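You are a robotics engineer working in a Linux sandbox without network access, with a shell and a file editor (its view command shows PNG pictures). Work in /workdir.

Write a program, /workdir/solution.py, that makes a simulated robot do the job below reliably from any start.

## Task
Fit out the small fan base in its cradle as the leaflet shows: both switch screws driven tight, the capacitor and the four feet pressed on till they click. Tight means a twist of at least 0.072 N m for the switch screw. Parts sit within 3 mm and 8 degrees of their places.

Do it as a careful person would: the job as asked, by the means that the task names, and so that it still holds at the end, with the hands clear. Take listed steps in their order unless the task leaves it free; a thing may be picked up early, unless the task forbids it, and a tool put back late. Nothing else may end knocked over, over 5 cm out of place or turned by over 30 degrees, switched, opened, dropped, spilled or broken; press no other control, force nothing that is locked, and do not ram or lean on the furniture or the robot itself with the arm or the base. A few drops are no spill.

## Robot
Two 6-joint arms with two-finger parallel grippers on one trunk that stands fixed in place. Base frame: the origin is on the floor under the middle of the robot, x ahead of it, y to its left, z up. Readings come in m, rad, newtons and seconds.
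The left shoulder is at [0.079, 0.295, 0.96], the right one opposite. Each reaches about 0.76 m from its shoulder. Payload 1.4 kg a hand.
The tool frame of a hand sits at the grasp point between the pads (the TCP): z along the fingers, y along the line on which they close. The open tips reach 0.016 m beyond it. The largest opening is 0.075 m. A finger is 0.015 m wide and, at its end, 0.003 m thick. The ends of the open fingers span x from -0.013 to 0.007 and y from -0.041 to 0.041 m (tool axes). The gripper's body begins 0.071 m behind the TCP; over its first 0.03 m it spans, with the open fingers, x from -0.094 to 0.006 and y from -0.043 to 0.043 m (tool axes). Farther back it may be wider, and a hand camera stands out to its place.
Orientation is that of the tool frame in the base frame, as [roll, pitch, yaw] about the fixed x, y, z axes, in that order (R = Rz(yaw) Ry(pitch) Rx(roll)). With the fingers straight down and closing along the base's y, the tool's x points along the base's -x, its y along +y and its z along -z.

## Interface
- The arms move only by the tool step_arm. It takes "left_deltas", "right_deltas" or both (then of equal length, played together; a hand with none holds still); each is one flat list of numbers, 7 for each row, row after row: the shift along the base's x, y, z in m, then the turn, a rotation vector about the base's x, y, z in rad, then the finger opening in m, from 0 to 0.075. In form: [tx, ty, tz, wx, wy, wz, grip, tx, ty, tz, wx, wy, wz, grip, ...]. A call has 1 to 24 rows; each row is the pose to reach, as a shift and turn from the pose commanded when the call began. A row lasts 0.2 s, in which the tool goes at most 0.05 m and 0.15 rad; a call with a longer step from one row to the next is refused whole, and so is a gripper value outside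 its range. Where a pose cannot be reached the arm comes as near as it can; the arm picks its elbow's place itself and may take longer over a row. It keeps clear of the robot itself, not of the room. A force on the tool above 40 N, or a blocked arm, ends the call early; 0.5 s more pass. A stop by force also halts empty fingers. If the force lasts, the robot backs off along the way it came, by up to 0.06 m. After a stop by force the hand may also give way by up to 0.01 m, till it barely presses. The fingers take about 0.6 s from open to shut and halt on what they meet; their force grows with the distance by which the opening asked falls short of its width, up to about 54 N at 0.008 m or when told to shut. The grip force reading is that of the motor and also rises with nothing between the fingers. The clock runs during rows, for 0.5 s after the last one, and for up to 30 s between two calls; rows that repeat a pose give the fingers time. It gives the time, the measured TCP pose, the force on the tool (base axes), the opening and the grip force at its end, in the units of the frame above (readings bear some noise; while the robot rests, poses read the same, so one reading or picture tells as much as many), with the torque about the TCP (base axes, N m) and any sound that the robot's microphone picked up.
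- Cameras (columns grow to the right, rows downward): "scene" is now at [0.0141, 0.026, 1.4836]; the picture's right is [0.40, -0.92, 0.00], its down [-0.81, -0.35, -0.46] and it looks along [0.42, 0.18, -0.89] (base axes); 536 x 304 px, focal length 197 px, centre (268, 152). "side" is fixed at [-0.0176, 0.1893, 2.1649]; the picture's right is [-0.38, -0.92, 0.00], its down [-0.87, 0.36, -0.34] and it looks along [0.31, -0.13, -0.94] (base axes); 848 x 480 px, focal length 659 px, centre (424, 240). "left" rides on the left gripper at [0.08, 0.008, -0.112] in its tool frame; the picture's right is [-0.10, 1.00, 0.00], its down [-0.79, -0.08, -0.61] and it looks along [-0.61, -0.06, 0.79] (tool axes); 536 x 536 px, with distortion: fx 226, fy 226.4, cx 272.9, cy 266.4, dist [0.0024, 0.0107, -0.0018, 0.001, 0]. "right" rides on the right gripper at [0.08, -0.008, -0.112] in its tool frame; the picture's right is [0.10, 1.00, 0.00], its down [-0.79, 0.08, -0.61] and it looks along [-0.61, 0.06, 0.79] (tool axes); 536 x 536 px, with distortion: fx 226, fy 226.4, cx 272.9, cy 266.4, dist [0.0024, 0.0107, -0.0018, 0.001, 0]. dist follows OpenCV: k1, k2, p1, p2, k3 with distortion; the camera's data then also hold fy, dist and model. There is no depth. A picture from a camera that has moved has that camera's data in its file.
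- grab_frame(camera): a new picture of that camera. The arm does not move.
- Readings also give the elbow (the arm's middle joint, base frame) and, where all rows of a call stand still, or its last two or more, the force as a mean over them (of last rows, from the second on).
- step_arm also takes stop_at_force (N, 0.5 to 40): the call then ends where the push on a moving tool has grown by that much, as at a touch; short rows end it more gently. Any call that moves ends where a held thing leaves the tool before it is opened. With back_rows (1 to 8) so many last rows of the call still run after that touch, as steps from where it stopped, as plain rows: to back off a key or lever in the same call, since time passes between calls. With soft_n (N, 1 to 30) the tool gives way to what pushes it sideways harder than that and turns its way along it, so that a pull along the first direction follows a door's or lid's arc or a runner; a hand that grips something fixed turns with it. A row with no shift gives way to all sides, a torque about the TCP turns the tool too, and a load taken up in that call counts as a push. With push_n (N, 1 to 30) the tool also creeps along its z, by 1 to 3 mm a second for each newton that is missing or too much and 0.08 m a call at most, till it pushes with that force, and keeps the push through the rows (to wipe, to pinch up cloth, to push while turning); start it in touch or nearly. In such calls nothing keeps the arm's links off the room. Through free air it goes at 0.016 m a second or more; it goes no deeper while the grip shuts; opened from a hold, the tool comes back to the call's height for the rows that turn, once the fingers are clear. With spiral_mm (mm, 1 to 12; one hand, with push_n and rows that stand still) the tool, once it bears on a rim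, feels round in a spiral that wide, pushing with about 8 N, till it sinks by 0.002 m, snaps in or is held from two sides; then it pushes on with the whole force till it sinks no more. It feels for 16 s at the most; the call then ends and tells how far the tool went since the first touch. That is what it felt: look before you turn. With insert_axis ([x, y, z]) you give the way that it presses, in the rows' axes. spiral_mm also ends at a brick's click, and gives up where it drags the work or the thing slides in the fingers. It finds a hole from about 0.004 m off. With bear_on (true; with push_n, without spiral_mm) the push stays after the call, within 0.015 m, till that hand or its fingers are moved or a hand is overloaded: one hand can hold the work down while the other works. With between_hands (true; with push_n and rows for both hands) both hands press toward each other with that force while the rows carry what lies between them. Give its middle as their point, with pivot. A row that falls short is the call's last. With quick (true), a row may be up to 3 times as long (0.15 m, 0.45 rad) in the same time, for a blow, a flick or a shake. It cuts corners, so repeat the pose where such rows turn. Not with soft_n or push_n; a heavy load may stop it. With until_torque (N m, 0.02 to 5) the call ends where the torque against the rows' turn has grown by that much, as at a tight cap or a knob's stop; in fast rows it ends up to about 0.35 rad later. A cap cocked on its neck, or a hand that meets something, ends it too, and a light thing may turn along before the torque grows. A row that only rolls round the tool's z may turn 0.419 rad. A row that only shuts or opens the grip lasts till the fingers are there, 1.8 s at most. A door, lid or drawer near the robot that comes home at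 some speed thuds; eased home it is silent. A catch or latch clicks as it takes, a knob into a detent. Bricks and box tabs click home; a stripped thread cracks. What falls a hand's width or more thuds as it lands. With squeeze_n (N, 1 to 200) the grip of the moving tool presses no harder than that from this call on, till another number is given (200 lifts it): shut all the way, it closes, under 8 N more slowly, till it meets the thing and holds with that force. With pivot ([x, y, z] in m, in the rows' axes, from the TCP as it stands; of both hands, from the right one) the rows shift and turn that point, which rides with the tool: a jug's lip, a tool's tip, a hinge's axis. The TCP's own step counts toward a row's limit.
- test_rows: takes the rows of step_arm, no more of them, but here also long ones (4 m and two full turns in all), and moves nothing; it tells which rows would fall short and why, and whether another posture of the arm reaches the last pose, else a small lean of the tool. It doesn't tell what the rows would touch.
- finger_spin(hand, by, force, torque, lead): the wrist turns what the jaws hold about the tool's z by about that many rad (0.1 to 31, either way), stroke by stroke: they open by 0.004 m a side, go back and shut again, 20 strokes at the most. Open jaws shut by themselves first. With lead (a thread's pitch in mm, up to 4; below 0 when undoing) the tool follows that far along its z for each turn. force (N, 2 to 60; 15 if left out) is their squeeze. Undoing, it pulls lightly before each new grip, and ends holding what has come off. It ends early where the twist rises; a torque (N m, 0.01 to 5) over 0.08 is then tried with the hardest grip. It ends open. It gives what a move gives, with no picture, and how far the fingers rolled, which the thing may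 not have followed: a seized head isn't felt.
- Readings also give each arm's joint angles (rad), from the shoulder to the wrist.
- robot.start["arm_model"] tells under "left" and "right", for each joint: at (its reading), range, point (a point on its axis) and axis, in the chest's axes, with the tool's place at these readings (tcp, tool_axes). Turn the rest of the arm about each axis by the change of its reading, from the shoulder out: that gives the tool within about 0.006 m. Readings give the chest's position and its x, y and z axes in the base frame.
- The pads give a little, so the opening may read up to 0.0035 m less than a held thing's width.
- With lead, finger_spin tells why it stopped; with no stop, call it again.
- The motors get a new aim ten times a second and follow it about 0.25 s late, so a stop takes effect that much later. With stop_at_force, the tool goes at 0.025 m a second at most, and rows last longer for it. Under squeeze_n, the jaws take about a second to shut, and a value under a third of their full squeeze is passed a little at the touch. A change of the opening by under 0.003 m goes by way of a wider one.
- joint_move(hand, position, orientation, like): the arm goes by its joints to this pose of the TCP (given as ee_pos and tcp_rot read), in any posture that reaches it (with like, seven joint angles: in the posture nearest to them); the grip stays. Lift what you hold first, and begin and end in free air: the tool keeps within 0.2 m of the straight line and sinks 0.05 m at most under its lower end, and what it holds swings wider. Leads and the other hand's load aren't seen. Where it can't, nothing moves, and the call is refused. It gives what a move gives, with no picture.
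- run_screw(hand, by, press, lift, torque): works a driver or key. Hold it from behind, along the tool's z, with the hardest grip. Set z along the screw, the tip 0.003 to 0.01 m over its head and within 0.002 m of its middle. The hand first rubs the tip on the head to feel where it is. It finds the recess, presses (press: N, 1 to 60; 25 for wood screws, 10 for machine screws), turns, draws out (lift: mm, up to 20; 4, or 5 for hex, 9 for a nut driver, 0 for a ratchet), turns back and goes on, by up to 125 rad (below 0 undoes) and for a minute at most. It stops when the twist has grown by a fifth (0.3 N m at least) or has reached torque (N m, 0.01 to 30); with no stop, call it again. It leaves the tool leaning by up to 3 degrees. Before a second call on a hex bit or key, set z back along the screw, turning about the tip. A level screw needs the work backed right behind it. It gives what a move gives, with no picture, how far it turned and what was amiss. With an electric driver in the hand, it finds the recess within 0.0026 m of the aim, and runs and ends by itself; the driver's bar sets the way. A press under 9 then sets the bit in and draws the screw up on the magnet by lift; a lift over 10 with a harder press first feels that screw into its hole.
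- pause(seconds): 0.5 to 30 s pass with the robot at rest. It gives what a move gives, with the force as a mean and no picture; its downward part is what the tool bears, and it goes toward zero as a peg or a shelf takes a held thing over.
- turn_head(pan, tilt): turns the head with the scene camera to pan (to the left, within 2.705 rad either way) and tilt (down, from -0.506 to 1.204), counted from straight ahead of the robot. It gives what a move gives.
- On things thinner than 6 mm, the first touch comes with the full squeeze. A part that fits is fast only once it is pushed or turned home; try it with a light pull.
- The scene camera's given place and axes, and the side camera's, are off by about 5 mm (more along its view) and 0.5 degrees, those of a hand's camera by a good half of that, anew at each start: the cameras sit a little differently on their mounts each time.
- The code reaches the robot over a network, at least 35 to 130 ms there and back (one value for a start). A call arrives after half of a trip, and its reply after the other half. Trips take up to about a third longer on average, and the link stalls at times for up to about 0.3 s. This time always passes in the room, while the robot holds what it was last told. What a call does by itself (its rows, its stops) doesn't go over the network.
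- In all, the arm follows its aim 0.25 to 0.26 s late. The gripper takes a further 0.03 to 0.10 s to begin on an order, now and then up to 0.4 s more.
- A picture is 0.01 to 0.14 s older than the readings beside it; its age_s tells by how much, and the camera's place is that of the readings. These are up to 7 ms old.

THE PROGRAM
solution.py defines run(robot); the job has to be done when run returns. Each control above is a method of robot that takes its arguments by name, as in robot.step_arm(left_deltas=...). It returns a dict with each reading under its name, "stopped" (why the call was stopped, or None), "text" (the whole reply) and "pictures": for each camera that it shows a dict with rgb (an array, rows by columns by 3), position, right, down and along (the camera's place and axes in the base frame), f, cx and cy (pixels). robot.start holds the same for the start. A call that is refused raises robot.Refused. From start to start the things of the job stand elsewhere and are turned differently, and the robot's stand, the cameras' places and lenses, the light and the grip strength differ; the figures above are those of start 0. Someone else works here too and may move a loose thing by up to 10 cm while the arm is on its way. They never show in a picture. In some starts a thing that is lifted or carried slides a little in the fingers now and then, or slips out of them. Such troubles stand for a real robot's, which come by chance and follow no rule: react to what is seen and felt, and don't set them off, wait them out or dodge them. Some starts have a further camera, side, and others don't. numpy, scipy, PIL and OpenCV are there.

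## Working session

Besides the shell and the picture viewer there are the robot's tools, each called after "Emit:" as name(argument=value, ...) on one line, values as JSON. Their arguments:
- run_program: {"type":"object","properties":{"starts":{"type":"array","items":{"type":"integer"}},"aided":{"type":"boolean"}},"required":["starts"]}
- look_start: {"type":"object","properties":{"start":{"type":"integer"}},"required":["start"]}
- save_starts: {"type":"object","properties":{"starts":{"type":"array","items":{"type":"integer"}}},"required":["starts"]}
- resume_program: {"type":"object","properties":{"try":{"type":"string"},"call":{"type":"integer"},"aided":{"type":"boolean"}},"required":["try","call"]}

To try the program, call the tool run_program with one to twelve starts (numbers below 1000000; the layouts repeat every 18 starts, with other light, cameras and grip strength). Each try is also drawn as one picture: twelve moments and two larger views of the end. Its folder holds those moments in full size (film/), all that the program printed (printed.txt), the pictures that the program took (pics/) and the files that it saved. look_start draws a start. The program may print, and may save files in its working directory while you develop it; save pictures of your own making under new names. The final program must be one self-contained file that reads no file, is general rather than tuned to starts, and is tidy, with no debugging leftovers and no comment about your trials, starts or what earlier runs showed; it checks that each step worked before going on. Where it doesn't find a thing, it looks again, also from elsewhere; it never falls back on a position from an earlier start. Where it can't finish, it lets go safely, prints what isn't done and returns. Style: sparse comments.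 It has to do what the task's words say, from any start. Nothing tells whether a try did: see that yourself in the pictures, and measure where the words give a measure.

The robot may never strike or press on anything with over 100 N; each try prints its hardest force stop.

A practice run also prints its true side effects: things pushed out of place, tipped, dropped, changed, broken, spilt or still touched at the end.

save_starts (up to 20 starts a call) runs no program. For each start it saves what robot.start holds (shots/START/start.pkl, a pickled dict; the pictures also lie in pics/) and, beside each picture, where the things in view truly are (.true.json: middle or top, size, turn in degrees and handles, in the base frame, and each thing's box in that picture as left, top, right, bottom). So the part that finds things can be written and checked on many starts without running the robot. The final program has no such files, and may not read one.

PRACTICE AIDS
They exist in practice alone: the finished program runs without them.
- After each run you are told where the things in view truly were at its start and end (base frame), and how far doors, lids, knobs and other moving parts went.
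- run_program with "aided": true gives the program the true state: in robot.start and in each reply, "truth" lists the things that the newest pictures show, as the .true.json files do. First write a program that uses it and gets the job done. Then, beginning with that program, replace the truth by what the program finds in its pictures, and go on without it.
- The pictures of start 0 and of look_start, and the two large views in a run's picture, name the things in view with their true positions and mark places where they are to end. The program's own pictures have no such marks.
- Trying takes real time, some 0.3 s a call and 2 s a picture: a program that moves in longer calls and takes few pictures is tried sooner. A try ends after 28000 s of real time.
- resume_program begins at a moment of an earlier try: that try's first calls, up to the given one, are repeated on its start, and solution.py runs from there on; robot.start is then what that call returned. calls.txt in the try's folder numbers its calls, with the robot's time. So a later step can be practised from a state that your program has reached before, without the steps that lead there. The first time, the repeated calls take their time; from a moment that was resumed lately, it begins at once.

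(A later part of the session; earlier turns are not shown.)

```bash
cd /workdir && cat src/parts.py src/kinds.py src/hand.py src/devlog.py
```

```text
# ---------------------------------------------------------------- the things of the job

TABLE = 0.74
FLOOR, BOSS, POST, RIM = 39.0, 53.35, 76.75, 80.0
POSTS = [(x, y) for x in (56, -56) for y in (81, -81)]


def base_shape():
    s = Shape(3.0, np.array([-0.8, 1, 1]))
    outer, inner = rect(150, 200, 24.6), rect(144.6, 194.6, 21.9)
    s.prism(outer, 36, RIM, edges='t', solid=False).prism(inner, FLOOR, RIM, edges='t', solid=False, inward=True)
    s.rows = [r for r in s.rows if r[0] < 0.06 or abs(r[1]) > 0.01]
    for k in range(len(outer)):
        s.prism(np.array([inner[k - 1], outer[k - 1], outer[k], inner[k]]), 36, RIM, edges='')
    s.step = 2.0
    for at in POSTS:
        s.prism(disc(14, at), FLOOR, POST, edges='t').mark(disc(6.3, at, 12), POST)
    for y in (-1, 1):
        s.prism(rect(14, 23.1, 3.3, (-34, y * 56.4)), FLOOR, BOSS, edges='t').mark(disc(4.85, (-34, y * 61), 12), BOSS)
    for y in (-33, -11, 11, 33):
        s.mark(rect(20.35, 16.3, 0, (-34, y)), FLOOR)
    return s.mark(disc(23.35, (44, 0), 24), FLOOR).done()


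def holes(s, d, y, z):
    return s.mark(disc(d, (0, y), 12), z).mark(disc(d, (0, -y), 12), z)


def key_shape():
    s = Shape(1.5).prism(rect(20.2, 16.2), 1.5, 12.5, edges='bs').prism(rect(23, 19), 12.5, 14.5)
    return s.prism(rect(13.7, 11.7), 14.5, 26).done()


def switch_shape():
    s = Shape(2).prism(rect(27.3, 91.5), 0.2, 15.6).prism(rect(18.2, 138, 3), 0, 3, edges='tB')
    return holes(holes(s, 5.85, 61, 3), 4.55, 50.5, 3).prism(rect(1.5, 72), 15.6, 22, edges='').done()


def weight_shape():
    return holes(Shape(2).prism(rect(34, 44, 4.2), 0, 18), 5.65, 12, 18).done()


def terminal_shape():
    s = holes(Shape(1.5).prism(rect(15.9, 32, 2.2), 0, 13.8), 4.65, 8, 13.8)
    for at in [(x, y) for x in (-4, 4) for y in (-13, 0, 13)]:
        s.mark(disc(3.55, at, 8), 14.8)
    return s.done()


def grommet_shape():
    s = Shape(1.5).prism(rect(3.3, 13.8), 4, 14.6, edges='ts')
    for x in (-4.15, 4.15):
        s.prism(rect(5, 22, 0, (x, 0)), 0, 14.6)
    s.rows = [r for r in s.rows if abs(r[0]) > 0.00166 or abs(r[1]) > 0.00689]
    return s.done()


def capacitor_shape():
    s = holes(Shape(2).prism(rect(18, 64, 3.9), 0, 4), 4.6, 27, 4)
    can = disc(24, n=24)
    for side in (-1, 1):
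        T = pose(rot(EX * side * math.pi / 2), (0, 0, 14.5))
        s.prism(can, 0, 20, T=T, edges='S').prism(can, 20, 21, disc(22, n=24), T=T, edges='tB')
        for y in (13.5, 16):
            first = len(s.rows)
            s.prism(disc(24.1, n=24), y - 1, y, T=T, edges='t', solid=False)
            for r in s.rows[first:]:
                r[6:9] = r[9:12]
    return s.done()


def turned(step, profile, n=24, smooth=(0, 0)):
    """A round thing from (height, diameter) pairs; between the smooth heights its rings do not show."""
    s, ring = Shape(step), disc(2, n=n)
    for (z0, d0), (z1, d1) in zip(profile, profile[1:]):
        if z1 > z0:
            s.prism(ring * d0 / 2, z0, z1, ring * d1 / 2, edges='S')
    line = np.array([(profile[0][0], 0), *profile, (profile[-1][0], 0)]) * (1, 0.5)
    slopes = [unit(d) for d in np.diff(line, axis=0)]
    for (z, r), below, above in zip(line[1:], slopes, slopes[1:]):
        if below[1] * above[0] > below[0] * above[1] and not smooth[0] < z < smooth[1]:
            for a, b in zip(ring, np.roll(ring, -1, 0)):
                n1, n2 = (np.r_[unit(a + b) * d[0], -d[1]] for d in (above, below))
                s.edge(np.r_[a * r, z], np.r_[b * r, z], n1, n2, True)
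    return s.done()


def plate_shape():
    s = Shape(4).prism(rect(143.2, 193.1, 21), 0, 3.2, edges='TB')
    s.step = 2
    for at in POSTS:
        s.mark(disc(7.5, at, 12), 3.2)
    return s.prism(rect(12, 40), 3.2, 12.4).done()


def cradle_shape():
    s = Shape().prism(rect(186, 238), 0, 8, edges='').prism(rect(140, 190, 20), 8, FLOOR, edges='')
    for k in (-1, 1):
        s.prism(rect(50, 10, 0, (0, k * 107.5)), 8, 54, edges='')
        for y in (-58, 58):
            s.prism(rect(10, 34, 0, (k * 82.5, y)), 8, 54, edges='')
    for x, y, apart, top in ((18, -47, 27, 48), (6, 8, 8, 49), (18, 55, 12, 52), (-34, 0, 50.5, 62)):
        for k in (-1, 1):
            s.prism(rect(4, 4, 0, (x, y + k * apart)), FLOOR, top, edges='')
    return s.done()


BASE, CRADLE = base_shape(), cradle_shape()
DRIVER = turned(2, [(0, 1.2), (4, 5), (60, 5), (60, 13), (68, 18.5), (75, 19.5), (75, 23.4), (127.5, 23.4), (131.6, 15)], 16, (62, 140))
TOOL_BLOCK = Shape(2).prism(rect(60, 60), 0, 46).mark(disc(7, n=10), 46).done()
PARTS_BLOCK = Shape(4).prism(rect(80, 135), 0, 20).done()
FOOT = turned(1.5, [(0, 6), (11.5, 6), (11.5, 20), (21, 20), (24, 16.5)]).mark(disc(16.7, n=24), 24).done()
SCREW = turned(1, [(0, 5), (12, 5), (12, 9), (14.3, 9), (16, 7)], 16)


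# ---------------------------------------------------------------- how the parts look, lie and can be held

BENCH, MAT, GREY, RED, YELLOW, BLUE, GREEN, WOOD, TEAL = range(9)
# log(red / green) and log(blue / green) of each colour, less those of the bench top
HUES = np.array([[0, 0], [-0.3, 0.09], [-0.085, 0.17], [0.6, 0.2], [0.08, -0.6], [-0.4, 0.65], [-0.45, -0.22], [0.18, -0.1], [-0.8, 0.32]])


class Kind:
    """holds: (middle, closing axis, width, half the size of the faces held, cost). turns: how many turns about z leave it the same."""

    def __init__(self, shape, colour, shade, turns, holds=(), depths=(), tips=()):
        self.shape, self.colour, self.shade, self.holds, self.depths = shape, colour, shade, holds, depths
        self.turns = np.array([flat(0, 0, 0, 2 * math.pi * k / turns) for k in range(turns)])
        self.round, self.mass, self.ease, self.steepest = turns > 4, 0.0, 1.4, 1.0
        self.middle = (shape.hull.max(0) + shape.hull.min(0)) / 2
        self.rests = [self.resting(rot(np.radians(tip))) for tip in ((0, 0, 0), *tips)]
        self.blob, self.give = shape.hull[ConvexHull(shape.hull).vertices], np.array([1.0, 0.015])

    def off_shade(self, shade):
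        return max(0, abs(shade - self.shade) - 0.22) if self.colour == GREY else 0

    def resting(self, R):
        at = R @ self.middle
        return pose(R, (-at[0], -at[1], -(self.shape.hull @ R[2]).min()))

    def grips(self):
        """The tool's poses in the part's frame, with the width held and a cost."""
        found, grid = [], np.array([(u, v) for u in np.linspace(-1, 1, 9) for v in np.linspace(-1, 1, 9)])
        for point, axis, width, size, cost in self.holds:
            balls, hand = hand_balls(round(width + 2), 0), hand_shape(round(width + 2))
            up = EZ if axis[2] == 0 else EY
            along = np.cross(axis, up)
            face = grid * size @ np.array([along, up])
            for angle in np.radians(np.arange(0, 360, 6)):
                z = rot(axis * angle) @ -up
                R = np.c_[np.cross(axis, z), axis, z]
                for aside, depth in ((a, d) for a in (-3, 0.7, 4) for d in self.depths):
                    at = np.array([aside - max(depth, 0) / 3, 0, 16 - depth])
                    inside = pad_overlap((face @ R + at)[:, ::2])
                    G = pose(R, (np.array(point) - R @ at) * MM)
                    if inside.max() > 1.9 and (self.shape.depth(apply(G, balls[:, :3])) - balls[:, 3]).min() > 0.0005 \
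                            and hand.depth(apply(inv(G), self.shape.skin)).min() > 0:
                        offset = np.average(face @ along, weights=inside.clip(0))
                        found.append((G, width * MM, cost + 2.5 * max(0, 1 - inside.max() / 5.5) ** 2 + (offset / 6) ** 2))
        return [np.array(column) for column in zip(*found)]


def flat_holds(point, width, size):
    return [(point, EZ * k, width, size, 1) for k in (-1, 1)]


SIDES = [(90, 0, 0), (0, 90, 0), (180, 0, 0)]
KEY = key_shape()
KEY_HOLDS = [((0, 0, 20.2), EY, 11.7, (6.8, 5.7), 0), ((0, 0, 20.2), EX, 13.7, (5.8, 5.7), 0),
             ((0, 0, 7), EY, 16.2, (10, 5.5), 1), ((0, 0, 7), EX, 20.2, (8, 5.5), 1)]
KEY_TIPS = [(83, 0, 0), (105, 0, 0), (0, 83, 0), (0, 109, 0), (180, 0, 0)]
KINDS = {name + ' key': Kind(KEY, colour, 0, 2, KEY_HOLDS, (-3, -1, 1, 3), KEY_TIPS)
         for name, colour in (('red', RED), ('white', GREY), ('yellow', YELLOW), ('blue', BLUE))}
KINDS.update({
    'switch': Kind(switch_shape(), GREY, -0.7, 2, [((0, y, 8), EX, 27.3, (9, 7.6), abs(y) / 40) for y in (0, -18, 18, -35, 35)]
                   + flat_holds((8, 0, 7.8), 15.6, (5, 15)), (-2, 1, 4), [(0, 90, 0), (0, 155, 0)]),
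    'screw': Kind(SCREW, GREY, -0.15, 24, [((0, 0, 13.2), EY, 9, (0, 1.1), 0)], (1, 2, 3.5, 5), [(0, 80, 0), (0, 180, 0)]),
    'capacitor': Kind(capacitor_shape(), GREY, 0.1, 2, [((0, 0, 14.5), EX, 24, (15, 0), 0), ((0, 0, 16), EY, 42, (7, 8), 0)],
                      (-2, 1, 4, 6), [(0, 102, 0)]),
    'terminal': Kind(terminal_shape(), GREEN, 0, 2, [((0, 0, 7), EY, 32, (5.7, 6.8), 0), ((0, 0, 7), EX, 15.9, (13.8, 6.8), 0)]
                     + flat_holds((0, 0, 7.4), 14.8, (5, 13)), (-3, 0, 3), SIDES),
    'weight': Kind(weight_shape(), GREY, -0.6, 2, [((0, 0, 9), EY, 44, (12.8, 9), 0), ((0, 0, 9), EX, 34, (17.8, 9), 0)]
                   + flat_holds((0, 0, 9), 18, (17, 22)), (-5, -2, 2), SIDES[:2]),
    'grommet': Kind(grommet_shape(), GREY, -1.1, 2, [((0, 0, 7.3), EX, 13.3, (11, 7.3), 0), ((0, 0, 7.3), EY, 22, (6.6, 7.3), 0)]
                    + flat_holds((0, 0, 7.3), 14.6, (6.6, 11)), (-4, -2, 0, 3), SIDES),
    'plate': Kind(plate_shape(), GREY, -0.7, 2, [((0, 0, 7.8), EX, 12, (20, 4.6), 0), ((0, 0, 7.8), EY, 40, (6, 4.6), 0.3)], (-2, -0.5, 1, 2.5)),
    'foot': Kind(FOOT, GREY, -0.2, 24, [((0, 0, 16.2), EY, 20, (0, 4.7), 0)], (-2, -0.5, 1, 2.5, 6), [(0, 58.7, 0), (0, 90, 0), (0, 180, 0)]),
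    'driver': Kind(DRIVER, YELLOW, 0, 24, [((0, 0, z), EY, 23, (0, 12), 0) for z in (115, 95)], (12,), [(0, 96, 0)]),
    'parts block': Kind(PARTS_BLOCK, WOOD, 0, 2),
    'tool block': Kind(TOOL_BLOCK, WOOD, 0, 4),
})
KINDS['driver'].blob, KINDS['driver'].give = DRIVER.hull[DRIVER.hull[:, 2] > 0.059], np.array([1.0, 0.04])
KINDS['driver'].rests[0][2, 3] = 0.006
KINDS['plate'].rests[0][2, 3], KINDS['plate'].give = 0.010, np.array([4.0, 0.08])
NUMBER = {'screw': 2, 'foot': 4}
KINDS['screw'].steepest = 0.8
KINDS['screw'].ease, KINDS['foot'].ease, KINDS['plate'].ease = 0.9, 1.1, 1.1


# ---------------------------------------------------------------- the hand

DOWN = np.diag([-1.0, 1, -1])
# height along the tool, front and back edge of the pad, thickness
FINGER = np.array([[-70, 10, -94, 24], [-53, 9.3, -91, 21], [-46, 8.7, -69, 19], [-36, 7.7, -54.7, 15.9], [-6, 4.8, -23.5, 7],
                   [11, 6.3, -10.2, 3.4], [16, 5.75, -4.3, 2.5]])
PAD = np.array([[-36, 7.7, -41.9, 15.9], [-6, 4.8, -22.5, 7], *FINGER[-2:]])

CAMERA = Shape().prism(rect(36, 36), -28, 10, edges='').prism(rect(20, 90, 0, (0, 45)), -20, 45, edges='').done()
FOREARM = Shape().prism(disc(100, n=8), -50, 350, edges='').done()


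def finger_cut(level, y):
    z, front, back, thick = level
    cut = np.array([[front, 0], [front, thick], [back, min(thick, 4 if z > -40 else 13)], [back, 0]])
    return (cut + (0, abs(y)))[::1 if y > 0 else -1] * (1, 1 if y > 0 else -1)


def finger_outline(gap):
    s = Shape(1.5, -np.ones(3))
    for y in (-gap / 2 - 0.3, gap / 2 + 0.3):
        for a, b in zip(PAD, PAD[1:]):
            s.prism(finger_cut(a, y), a[0], b[0], finger_cut(b, y), edges='ST' if b[0] == 16 else 'S')
    return s.done()


@functools.lru_cache(None)
def hand_shape(gap):
    s = Shape(1.5).prism(rect(104, 100, 0, (-43, 0)), -210, -68, edges='')
    for y in (-gap / 2 - 1e-3, gap / 2 + 1e-3):
        for a, b in zip(FINGER, FINGER[1:]):
            s.prism(finger_cut(a, y), a[0], b[0], finger_cut(b, y), edges='')
    return s.done()


@functools.lru_cache(None)
def hand_balls(gap, side):
    """The hand as balls (x, y, z, radius) in the tool frame."""
    out = []
    for i, z in enumerate(np.r_[16:-14:-3, -14:-46:-4, -46:-54:-1.75, -60]):
        cut = finger_cut([z] + [np.interp(z, FINGER[:, 0], FINGER[:, k]) for k in (1, 2, 3)], gap / 2 + 1e-3)
        cut = [*cut[:3], cut[3], cut[1:3].mean(0)] if i % 3 == 0 else cut[2:] if -53 < z < -46 else cut[:3]
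        out += [(x, k * y, z, 0) for x, y in cut for k in (-1, 1)]
    out += [(x, y, -80, 10) for x in (-84, -58, -30, -2) for y in np.linspace(-1, 1, 5) * max(33, gap / 2 + 15)]
    out += [(-44, 0, -120, 36), (-44, 0, -160, 42), (-44, 0, -200, 45), (86, 8 * side, -120, 18)]
    out += [(x, x / 10 * side, -103 - x / 5, 8) for x in (15, 30, 45, 60)]
    return np.array(out, float) * MM


def pad_overlap(xz):
    """How far the points lie inside the pad's outline."""
    x, z = xz.T
    return np.min([16 - z, np.interp(z, PAD[:, 0], PAD[:, 1]) - x, (x - np.interp(z, PAD[:, 0], PAD[:, 2])) * 0.8, z + 14], 0)


import pickle, time, traceback, os, base64, zlib
np.set_printoptions(precision=1, suppress=True, linewidth=200)
SPY = None
class Spy:
    def __init__(s, robot):
        global SPY
        SPY = s
        s._r = robot; s.start = robot.start; s.Refused = robot.Refused; s.calls = []; s.n = 0; s.t = 0; s.truth = None; s.log = open('log.txt', 'w'); s.pics = 0
    def __getattr__(s, k):
        f = getattr(s._r, k)
        def g(**kw):
            s.n += 1
            o = f(**kw); s.t = o.get('t', s.t)
            if o.get('truth') is not None: s.truth = o['truth']
            s.pics += k == 'grab_frame'
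            if o.get('stopped') or extra(o.get('text', '')) and k != 'grab_frame': say('  !!', k, extra(o['text'])[:300])
            s.calls.append((k, kw, {a: ({c: {x: y for x, y in p.items() if x != 'rgb'} for c, p in b.items()} if a == 'pictures' else b) for a, b in o.items()}))
            return o
        return g
def extra(text):
    return ' | '.join(l for l in text.split('\n') if l and not l.startswith(('left', 'right', 'chest', 'head', 't:', 'stops so far')))
def draw(v, shape, T, size=300):
    uv = v.project(apply(T, shape.hull)); lo, hi = uv.min(0), uv.max(0); c = (lo + hi) / 2; r = min(max(hi - lo) / 2 * 1.25 + 14, 270); k = size / (2 * r)
    M = np.array([[k, 0, k * (0.5 - c[0] + r) - 0.5], [0, k, k * (0.5 - c[1] + r) - 0.5]])
    im = cv2.warpAffine(v.rgb, M, (size, size), flags=cv2.INTER_CUBIC).astype(np.float32)
    im = (255 * np.clip(im / max(np.percentile(im, 99.5), 1), 0, 1) ** 0.8).astype(np.uint8)[..., ::-1].copy()
    idx = v.visible(shape, T)
    if len(idx):
        for p in v.project(apply(T, shape.P[idx])) @ M[:, :2].T + M[:, 2]:
            cv2.circle(im, (int(p[0] * 16), int(p[1] * 16)), 12, (255, 0, 255), -1, cv2.LINE_AA, 4)
    return im[::-1, ::-1].copy()
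def say(*words, pic=None):
    line = '%d %.0fs ' % (SPY.n, SPY.t) + ' '.join(np.array2string(w, precision=2 if abs(w).max() <= 1 else 1) if isinstance(w, np.ndarray) and w.size else str(w) for w in words)
    print(line, file=SPY.log, flush=True)
    for i, p in enumerate([] if pic is None else pic if isinstance(pic, list) else [pic]):
        im = draw(*p); cv2.putText(im, '%d %s' % (SPY.n, words[0]), (3, 14), 0, 0.5, (0, 0, 255), 1)
        cv2.imwrite('dbg_%04d_%d.jpg' % (SPY.n, i), im)
def freeze(bench):
    arms = [{k: v for k, v in a.__dict__.items() if k not in ('robot', 'chain', 'load')} | {'chain': a.chain.__dict__, 'load': bench.things.index(a.load) if a.load else None} for a in bench.arms]
    things = [{k: v for k, v in t.__dict__.items() if k not in ('kind', 'shape')} for t in bench.things]
    rest = {k: v for k, v in bench.__dict__.items() if k not in ('robot', 'arms', 'things', 'rig', 'clutter')}
    sight = [(bench.arms.index(s[0]),) + s[1:] for s in bench.rig.sightings]
    return dict(arms=arms, things=things, rest=rest, sight=sight, base=bench.rig.base, clutter=(bench.clutter.back, np.packbits(bench.clutter.field < 0)), floor=np.packbits(bench.clutter.floor == 0), n=SPY.n if SPY else 0, done=[s.done for s in SEATS])
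def thaw(robot, d):
    W = Bench.__new__(Bench); W.__dict__.update(d['rest']); W.robot = robot; W.things = []; W.arms = []
    for t in d['things']:
        th = Thing(t['name'], None, 0); th.__dict__.update(t); W.things.append(th)
    for a in d['arms']:
        A = Arm.__new__(Arm); A.__dict__.update(a); A.dbg = []; A.robot = robot; A.chain = Chain.__new__(Chain); A.chain.__dict__.update(a['chain'])
        A.load = None if a['load'] is None else W.things[a['load']]; W.arms.append(A)
    W.rig = Rig(W.arms, d['base']); W.rig.sightings = [(W.arms[s[0]],) + s[1:] for s in d['sight']]
    W.clutter = Clutter.__new__(Clutter); W.clutter.back = d['clutter'][0]
    solid = np.unpackbits(d['clutter'][1])[:np.prod(Clutter.CELLS)].reshape(Clutter.CELLS) > 0
    W.clutter.field = ndimage.distance_transform_edt(~solid).astype(np.float32) * Clutter.STEP - 0.002
    fl = np.unpackbits(d['floor'])[:104 * 200].reshape(104, 200) > 0 if 'floor' in d else solid.any(2)
    W.clutter.floor = ndimage.distance_transform_edt(~fl).astype(np.float32) * Clutter.STEP
    for a in W.arms: a.__dict__.setdefault('tint_doubt', 0.4)
    for s, d in zip(SEATS, d.get('done', [])): s.done = d
    return W
def checkpoint(bench, tag):
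    pickle.dump(freeze(bench), open('state_%s.pkl' % tag, 'wb')); say('CHECKPOINT', tag)
def resumed(robot):
    d = pickle.loads(zlib.decompress(base64.b64decode(STATE))); robot.n = d['n']
    return thaw(robot, d)
def finish(robot):
    import resource
    print('calls', robot.n, 'pics', robot.pics, 't', robot.t, 'cpu', round(time.process_time()), 'MB', resource.getrusage(0).ru_maxrss // 1024)
    pickle.dump(dict(calls=robot.calls, start=robot.start), open('log.pkl', 'wb'))
def trouble():
    say('EXC', traceback.format_exc()[-700:] if not isinstance(sys.exc_info()[1], Trouble) else sys.exc_info()[1])
def tru(name, near=None):
    L = [t for t in SPY.truth or [] if name in t['name'] and 'centre' in t and (name != 'screw' or 'driver' not in t['name'])]
    if near is not None: L = sorted(L, key=lambda t: np.linalg.norm(t['centre'] - near))[:1]
    return [(t['centre'], t['yaw'], t['tilt']) for t in L]
def tru_in(bench, thing, goal):
    """true centre of the thing less the model's centre in the seat, corrected by the true base"""
    L = tru(thing.name if 'key' not in thing.name else thing.name.split()[0], apply(goal, thing.kind.middle))
    if not L: return ''
    return 'TRUE %s tilt %s' % (np.round((np.array(L[0][0]) - apply(goal, thing.kind.middle)) * 1e3).astype(int).tolist(), L[0][2])
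import sys
START = int(os.getcwd().split('start')[-1]) if 'start' in os.getcwd() else 0
SHORT={'ballast weight':'weight','cord grommet':'grommet','piano switch':'switch','push-in foot':'foot','run capacitor':'capacitor','switch screw':'screw','terminal block':'terminal','vented base plate':'plate','yellow cross screwdriver':'driver'}
def patch(W):
    """compare the survey with the truth, and mend it"""
    seen=[]
    for L in [SPY.start.get('truth')]+[c[2].get('truth') for c in SPY.calls]:
        for t in L or []:
            if 'centre' in t and not any(o['name']==t['name'] and np.linalg.norm(np.subtract(o['centre'],t['centre']))<0.004 for o in seen): seen.append(t)
    b=[t for t in seen if t['name']=='small fan base']
    if not b: return say('no base in truth')
    b=b[0];M=W.base@inv(flat(b['centre'][0],b['centre'][1],TABLE,yaw_of(W.base)+wrap(math.radians(b['yaw']+90)-yaw_of(W.base),math.pi)))
    good=[t for t in W.things if 'block' in t.name]
    for t in seen:
        n=SHORT.get(t['name'],t['name'].replace('piano ',''))
        if n not in KINDS or 'block' in n: continue
        c=apply(M,t['centre']);k=KINDS[n];r=int(np.argmin([abs(np.degrees(np.arccos(R[2,2]))-t['tilt']) for R in k.rests]))
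        m=[x for x in W.things if x.name==n and np.linalg.norm((x.at-c)[:2])<0.008 and x.rest==r and (k.round or abs(wrap(yaw_of(x.T)-math.radians(t['yaw']+90)-yaw_of(M),math.pi))<0.2)]
        if m: good.append(m[0])
        else:
            say('PATCH',n,apply(inv(W.base),c)*1e3,t['yaw'],t['tilt'],'had',[(apply(inv(W.base),x.at)*1e3,x.rest) for x in W.things if x.name==n])
            T=flat(c[0],c[1],TABLE,math.radians(t['yaw']+90)+yaw_of(M))@k.rests[r]
            if n=='plate': T[2,3]=t['centre'][2]-0.0062
            good.append(Thing(n,T,r))
    W.things=good
def steps(W,todo):
    for k in todo:
        t0=time.time()
        try:
            if k=='D':
                D=Driving(W);D.MOST=4;D.run(SEATS[5:7])
            elif k=='F':
                D=Driving(W);D.run(SEATS[5:7])
            elif k=='B': bring_feet_round(W)
            elif k=='R':
                D=Driving(W);D.fetch(SEATS[5:7]);D.put_back()
            else: fit_part(W,SEATS[k])
        except Exception:
            trouble()
            for a in W.arms:
                if a.load:
                    t=a.load;a.load=None;t.T=None;t.fitted=True;W.park(a);a.fingers(OPEN)
            if not isinstance(k,str): SEATS[k].done=True
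        say('STEP',k,'real %.0f s'%(time.time()-t0));checkpoint(W,str(k))
```

```bash
cd /workdir && cat src/see.py && sed -n 1,107p src/shape.py | grep -n "def \|class " && cat tmp/ed.py && grep -n "def \|wrist" src/kin.py
```

```text
# ---------------------------------------------------------------- pictures

class View:
    """A picture, its camera's pose T and the shapes that may hide things in it."""

    def __init__(self, pic):
        self.rgb = pic['rgb']
        self.f = np.array([pic['f'], pic.get('fy', pic['f'])], float)
        self.c = np.array([pic['cx'], pic['cy']], float)
        self.dist = np.array(pic.get('dist', np.zeros(5)), float)
        U, _, V = np.linalg.svd(np.array([pic['right'], pic['down'], pic['along']], float).T)
        self.told = pose(U @ V, pic['position'])
        self.T = self.told.copy()
        self.hiders = []

    def img(self):
        img = cv2.GaussianBlur(self.rgb.astype(np.float32), (0, 0), 0.6)
        return img * np.float32(170 / max(np.percentile(img[::2, ::2], 90), 20))

    def pixels(self, X):
        x, y = (X[:, :2] / np.maximum(X[:, 2:], 1e-3)).clip(-3, 3).T
        k1, k2, p1, p2, k3 = self.dist
        r = x * x + y * y
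        g = 1 + r * (k1 + r * (k2 + r * k3))
        return np.c_[x * g + 2 * p1 * x * y + p2 * (r + 2 * x * x), y * g + p1 * (r + 2 * y * y) + 2 * p2 * x * y] * self.f + self.c

    def project(self, pts):
        return self.pixels(apply(inv(self.T), np.atleast_2d(pts)))

    def rays(self, uv):
        K = np.array([[self.f[0], 0, self.c[0]], [0, self.f[1], self.c[1]], [0, 0, 1]])
        n = cv2.undistortPoints(np.asarray(uv, float).reshape(-1, 1, 2), K, self.dist)[:, 0]
        return np.c_[n, np.ones(len(n))] @ self.T[:3, :3].T

    def on_level(self, uv, z):
        d = self.rays(uv)
        return self.T[:3, 3] + d * ((z - self.T[2, 3]) / np.minimum(d[:, 2], -1e-3))[:, None]

    def inside(self, uv, rim=3):
        h, w = self.rgb.shape[:2]
        return (uv[:, 0] > rim) & (uv[:, 0] < w - 1 - rim) & (uv[:, 1] > rim) & (uv[:, 1] < h - 1 - rim)

    def hidden(self, pts, but=None):
        hid = np.zeros(len(pts), bool)
        for shape, T, grow in self.hiders:
            if T is not but:
                back = inv(T)
                hid |= shape.blocks(apply(back, pts), apply(back, self.T[:3, 3]), grow)
        return hid

    def colours(self, uv):
        uv = np.asarray(uv, np.float32)
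        rows = uv.reshape(len(uv), -1, 2)
        out = cv2.remap(self.img, rows[..., 0], rows[..., 1], cv2.INTER_LINEAR, borderMode=cv2.BORDER_REPLICATE)
        return out.reshape(uv.shape[:-1] + (3,))

    def visible(self, shape, T):
        idx = shape.seen(apply(inv(T), self.T[:3, 3]))
        pts = apply(T, shape.P[idx])
        X = apply(inv(self.T), pts)
        ok = self.inside(self.pixels(X)) & (X[:, 2] > 0.01)
        ok[ok] = ~self.hidden(pts[ok])
        return idx[ok]

    def contour(self, shape, T, idx):
        M = inv(self.T) @ T
        X = apply(M, shape.P[idx])
        uv = self.pixels(X)
        t = self.pixels(X + shape.tan[idx] @ M[:3, :3].T * 1e-4) - uv
        t /= np.linalg.norm(t, axis=1)[:, None] + 1e-12
        facing = np.sum(X * (shape.n1[idx] @ M[:3, :3].T), 1) < 0
        return X, uv, t[:, ::-1] * (-1, 1) * np.where(facing, 1, -1)[:, None]

    def edges(self, uv, n, reach, tone=None):
        """For each point the offset along its normal to the likeliest edge, and that edge's contrast."""
        s = np.arange(-math.ceil(reach * 2) - 2, math.ceil(reach * 2) + 3) * 0.5
        line = uv[:, None] + n[:, None] * s[:, None]
        t = (n[:, ::-1] * (1, -1))[:, None]
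        c = (self.colours(line) + self.colours(line + t * 0.8) + self.colours(line - t * 0.8)) / 3
        fall = c[:, :-2] - c[:, 2:]
        g = np.linalg.norm(fall, axis=2)
        mid, s = g[:, 1:-1], s[2:-2]
        score = np.sqrt(mid) * ((mid >= g[:, :-2]) & (mid > g[:, 2:])) * np.exp(-0.7 * (s / reach) ** 2)
        if tone is not None:
            score *= fall[:, 1:-1] @ tone > 0
        k, i = score.argmax(1), np.arange(len(uv))
        a, b, c = g[i, k], g[i, k + 1], g[i, k + 2]
        return s[k] + 0.25 * (a - c) / np.minimum(a - 2 * b + c, -1e-6), b * (score[i, k] > 0)


class Fit:
    def __init__(self, T, info, share, count, score=0.0):
        self.T, self.info, self.share, self.count, self.score = T, info, share, count, score


def fit_edges(shape, T, views, sigma, reaches=(5, 3, 2, 1.5, 1.5), prior=None):
    """Move a shape onto the pictures' edges. sigma: how far it may stray from the prior, in its own axes."""
    prior = T if prior is None else prior
    shapes = shape if isinstance(shape, list) else [shape] * len(views)
    stiff = np.diag(1 / np.square(sigma)) if np.ndim(sigma) == 1 else sigma
    info, share, count, seen = np.zeros((6, 6)), 0.0, 0, None
    for turn, reach in enumerate(reaches):
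        if turn % 2 == 0:
            seen = [v.visible(s, T) for v, s in zip(views, shapes)]
        J, r, g = [], [], []
        for v, shape, idx in zip(views, shapes, seen):
            if len(idx):
                X, uv, n = v.contour(shape, T, idx)
                off, contrast = v.edges(uv, n, reach, shape.tone)
                m = n * v.f / X[:, 2:]
                m = np.c_[m, -np.sum(m * X[:, :2], 1) / X[:, 2]] @ v.T[:3, :3].T @ T[:3, :3]
                J.append(np.c_[m, np.cross(shape.P[idx], m)])
                r.append(off)
                g.append(contrast)
        if not J:
            return Fit(T, info, 0.0, 0)
        J, r, g = np.vstack(J), np.concatenate(r), np.concatenate(g)
        trust = np.clip((g - 3) / 20, 0, 1)
        x, away = np.zeros(6), untwist(inv(prior) @ T)
        for scale in (0.6 * reach, 0.35 * reach, 0.25 * reach):
            w = trust / (1 + ((r - J @ x) / scale) ** 2) ** 2 / max(0.6, 0.3 * reach) ** 2
            info = J.T @ (J * w[:, None])
            x = np.linalg.solve(info + stiff, J.T @ (w * r) - stiff @ away)
        T = T @ twist(x)
        count = len(r)
        share = float(np.mean((abs(r - J @ x) < 0.8) & (g > 6)))
    away = untwist(inv(prior) @ T)
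    return Fit(T, info, share, count, np.sum(trust * np.exp(-((r - J @ x) / 0.7) ** 2) - 0.3) / len(views) - away @ stiff @ away / 4)


def swing_to_match(shape, T, view, span, rolls=(0.0,)):
    """Turn the camera so that the shape's edges lie on the picture's; the search covers span pixels either way."""
    img = cv2.GaussianBlur(view.img, (0, 0), 1.0)
    gx, gy = cv2.Sobel(img, cv2.CV_32F, 1, 0, scale=0.125), cv2.Sobel(img, cv2.CV_32F, 0, 1, scale=0.125)
    maps = []
    for a in np.arange(8) * math.pi / 8:
        along = np.linalg.norm(gx * math.cos(a) + gy * math.sin(a), axis=2)
        across = np.linalg.norm(gy * math.cos(a) - gx * math.sin(a), axis=2)
        maps.append(cv2.GaussianBlur(np.clip(along - across, 0, 12), (0, 0), 1.2))
    maps = np.pad(np.array(maps), ((0, 0), (1, 1), (1, 1)))
    idx = view.visible(shape, T)
    if len(idx) < 20:
        return view.T
    idx = idx[::max(1, len(idx) // 250)]
    X, uv, n = view.contour(shape, T, idx)
    kind = np.round(np.arctan2(n[:, 1], n[:, 0]) * 8 / math.pi).astype(int) % 8
    aim = unit(X.mean(0))
    a = unit(np.cross(aim, EY))
    steps = np.arange(-span, span + 1, 2.5) / view.f[0]
    best = (-1, None)
    for i, roll in ((i, roll) for i in steps for roll in rolls):
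        R = Rotation.from_rotvec(i * a + roll * aim + np.outer(steps, np.cross(aim, a))).as_matrix()
        px = np.round(view.pixels((X @ R.transpose(0, 2, 1)).reshape(-1, 3))).astype(int).reshape(len(R), -1, 2) + 1
        score = maps[kind, px[..., 1].clip(0, maps.shape[1] - 1), px[..., 0].clip(0, maps.shape[2] - 1)].sum(1)
        if score.max() > best[0]:
            best = score.max(), R[score.argmax()]
    return view.T @ pose(best[1].T)
8:def rect(w, d, r=0.0, at=(0, 0)):
17:def disc(d, at=(0, 0), n=16):
22:class Shape:
25:    def __init__(self, step=2.0, tone=None):
28:    def edge(self, a, b, n1, n2, outline_only):
34:    def prism(self, low, z0, z1, high=None, T=None, edges='tbs', solid=True, inward=False):
56:    def mark(self, poly, z, T=None):
63:    def done(self):
74:    def blocks(self, pts, eye, grow=0.0):
92:    def seen(self, eye):
99:    def depth(self, pts):
def sub(f,a,b,n=1):
    f='/workdir/src/'+f+'.py' if '/' not in f else f
    s=open(f).read();assert s.count(a)>=1,(f,a);open(f,'w').write(s.replace(a,b) if n==0 else s.replace(a,b,n))
def redef(f,start,end,new):
    """replace from the text start up to (not including) the text end"""
    f='/workdir/src/'+f+'.py';s=open(f).read();i=s.index(start);j=s.index(end,i+1) if end else len(s);open(f,'w').write(s[:i]+new+s[j:])
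18:def rot(v):
22:def rotvec(R):
26:def pose(R=None, p=(0, 0, 0)):
34:def inv(T):
38:def apply(T, pts):
42:def unit(v):
47:def wrap(a, period=2 * math.pi):
51:def yaw_of(T):
55:def flat(x, y, z, yaw=0.0):
59:def shifted(T, d):
63:def between(A, B, s):
67:def twist(x):
71:def untwist(T):
75:def adjoint(T):
83:    def __init__(self, start, hand):
98:        self.wrist = np.array([self.P[3, 0], self.P[0, 1], self.P[4, 2]])
99:        self.wrist_in_tool = apply(inv(self.home), self.wrist)
101:    def frames(self, q):
109:    def fk(self, q):
112:    def jacobian(self, q):
119:    def ik(self, T):
122:        W = R @ self.wrist_in_tool + T[..., :3, 3] - self.P[0]
```

```bash
cd /workdir && grep -c "DROPPED" runs/02[5-9]*/log.txt | grep -v ":0"; grep -h "SLID" runs/02[5-9]*/log.txt | cut -c1-140; grep -h " check " runs/02[7-9]*/log.txt | awk '{n=$4; if ($5=="key") {s=$7;c=$9} else {s=$6;c=$8}; printf "%s:%s/%s ", n, s, c}'; echo; sed -n 60,107p src/shape.py
```

```text
241 304s SLID share 0.81 was 0.51 n 64 [-0.4 -0.1  1.6 -0.8 68.5  0.5]
296 348s SLID share 0.83 was 0.50 n 66 [-0.  -0.1  1.  -1.1 12.2  0.8]
340 389s SLID share 0.84 was 0.53 n 62 [ 0.2 -0.   0.7  0.7  7.2 -0.5]
699 685s SLID share 1.00 was 0.33 n 33 [ 0.3 -0.1  0.8  0.7 30.4 -0.8]
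335 383s SLID share 0.84 was 0.49 n 180 [ -1.   -0.2   1.6 -15.   17.9  -2.8]
1109 1212s SLID share 0.94 was 0.54 n 34 [ -0.3  -0.    0.5   1.2 -35.8   2. ]
1642 1752s SLID share 0.82 was 0.40 n 38 [  -1.    -0.1    2.1   -1.8 -138.4   -2.8]
1704 1825s SLID share 0.82 was 0.40 n 38 [ -1.5  -0.1   0.8  -0.  -34.1  -0.3]
1708 1828s SLID share 0.81 was 0.40 n 48 [  0.1   0.1  -0.8  -1.9 116.8  -1.3]
1726 1842s SLID share 0.91 was 0.49 n 34 [  -0.8   -0.1    1.4   -1.2 -100.6   -1.6]
1744 1857s SLID share 0.85 was 0.54 n 48 [ 0.3  0.  -0.9 -0.1 93.5  0. ]
1813 1925s SLID share 0.76 was 0.43 n 54 [-0.7 -0.   0.7  0.4 65.   0.5]
472 521s SLID share 0.79 was 0.44 n 82 [ 0.2 -0.1  1.5 -3.9 61.2  3. ]
331 415s SLID share 0.79 was 0.15 n 162 [ -1.5  -0.3   3.4 -13.7 -39.2  -7.4]
106 152s SLID share 0.84 was 0.42 n 31 [   4.6    0.2    4.1   14.8 -156.6   -1.4]
114 158s SLID share 0.83 was 0.48 n 76 [ -2.8   0.2  -2.4  10.5 128.7   5.5]
714 738s SLID share 0.81 was 0.17 n 227 [-1.3 -0.   2.2 -4.1 13.1 -3.1]
796 810s SLID share 0.89 was 0.56 n 65 [ 0.2  0.   0.9 -3.6 20.2  3.3]
64 123s SLID share 0.90 was 0.43 n 175 [-0.8 -0.1 -0.  11.5 54.7 -2.5]
grommet:0.95/62 capacitor:0.93/270 yellow:0.75/8 capacitor:0.97/229 terminal:0.91/183 weight:0.99/120 grommet:1.00/62 red:0.87/122 white:0.93/117 yellow:0.94/132 switch:0.94/227 capacitor:0.86/243 terminal:0.87/158 foot:0.97/60 foot:0.70/60 foot:0.73/60 foot:0.83/60 switch:0.93/245 screw:0.51/37 switch:0.94/226 screw:0.44/36 screw:0.33/36 switch:0.91/245 screw:0.86/36 switch:0.89/249 yellow:0.89/122 grommet:0.98/62 plate:0.71/207 foot:0.80/55 foot:0.86/56 plate:0.70/213 foot:0.53/68 foot:0.80/55 foot:0.57/63 foot:0.69/84 red:0.79/98 white:0.95/122 blue:0.92/125 switch:0.92/230 terminal:0.91/158 weight:0.98/145 grommet:0.97/59 foot:0.95/77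 red:0.91/23 white:0.89/36 yellow:1.00/17 blue:0.87/30 switch:0.00/201 grommet:0.79/62 yellow:0.98/62 switch:0.93/225 capacitor:0.98/258 terminal:0.94/158 plate:0.69/223 foot:0.83/53 foot:0.94/53 switch:0.98/221 screw:0.89/36 screw:0.70/37 switch:0.90/229 screw:0.86/36 screw:0.75/36 switch:0.92/212 screw:0.93/30 
            self.edge(b, a, T[:3, 2], T[:3, 2], False)
        return self

    def done(self):
        E = np.array(self.rows).reshape(-1, 13)
        self.P, self.tan, self.n1, self.n2, self.outline = E[:, :3], E[:, 3:6], E[:, 6:9], E[:, 9:12], E[:, 12] > 0
        self.corners = [np.vstack(f[-2:]) for f in self.faces]
        self.hull = np.vstack(self.corners)
        balls = [np.r_[(c.max(0) + c.min(0)) / 2, np.linalg.norm(c - (c.max(0) + c.min(0)) / 2, axis=1).max()] for c in self.corners + [self.hull]]
        self.balls, self.ball = np.array(balls[:-1]), balls[-1]
        pts = np.vstack([self.hull, self.P])
        self.skin = pts[np.unique(np.round(pts / max(0.004, self.ball[3] / 7)), axis=0, return_index=True)[1]]
        return self

    def blocks(self, pts, eye, grow=0.0):
        """Which of the points are hidden from the eye."""
        hid = np.zeros(len(pts), bool)
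        ray = eye - pts
        length = np.linalg.norm(ray, axis=1)
        ray = ray / length[:, None]
        for planes, ball in zip(self.solids, self.balls):
            to = ball[:3] - pts
            along = np.sum(to * ray, 1)
            near = np.nonzero((np.sum(to * to, 1) - np.maximum(along, 0) ** 2 < (ball[3] + 2 * abs(grow)) ** 2) & ~hid)[0]
            if len(near):
                rate = ray[near] @ planes[:, :3].T
                t = (planes[:, 3] + grow - pts[near] @ planes[:, :3].T) / np.where(abs(rate) < 1e-9, 1e-9, rate)
                enter = np.where(rate <= -1e-9, t, 0).max(1).clip(0)
                leave = np.minimum(np.where(rate > -1e-9, t, 9).min(1), length[near])
                hid[near] = leave > enter
        return hid

    def seen(self, eye):
        ray = eye - self.P
        ray /= np.linalg.norm(ray, axis=1)[:, None]
        f1, f2 = np.sum(ray * self.n1, 1), np.sum(ray * self.n2, 1)
        idx = np.nonzero(np.where(self.outline, (f1 > 0) != (f2 > 0), np.maximum(f1, f2) > 0.05))[0]
        return idx[~self.blocks(self.P[idx] + ray[idx] * 4e-4, eye, -5e-5)]

    def depth(self, pts):
        """Signed distance of the points from the solids (never more than the true one)."""
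        low, high = self.hull.min(0), self.hull.max(0)
        d = np.linalg.norm(np.maximum(np.maximum(low - pts, pts - high), 0), axis=1)
        near = d < 0.03
        if near.any():
            close = pts[near].T
            d[near] = np.min([(planes[:, :3] @ close - planes[:, 3:]).max(0) for planes in self.solids], 0)
        return d
```

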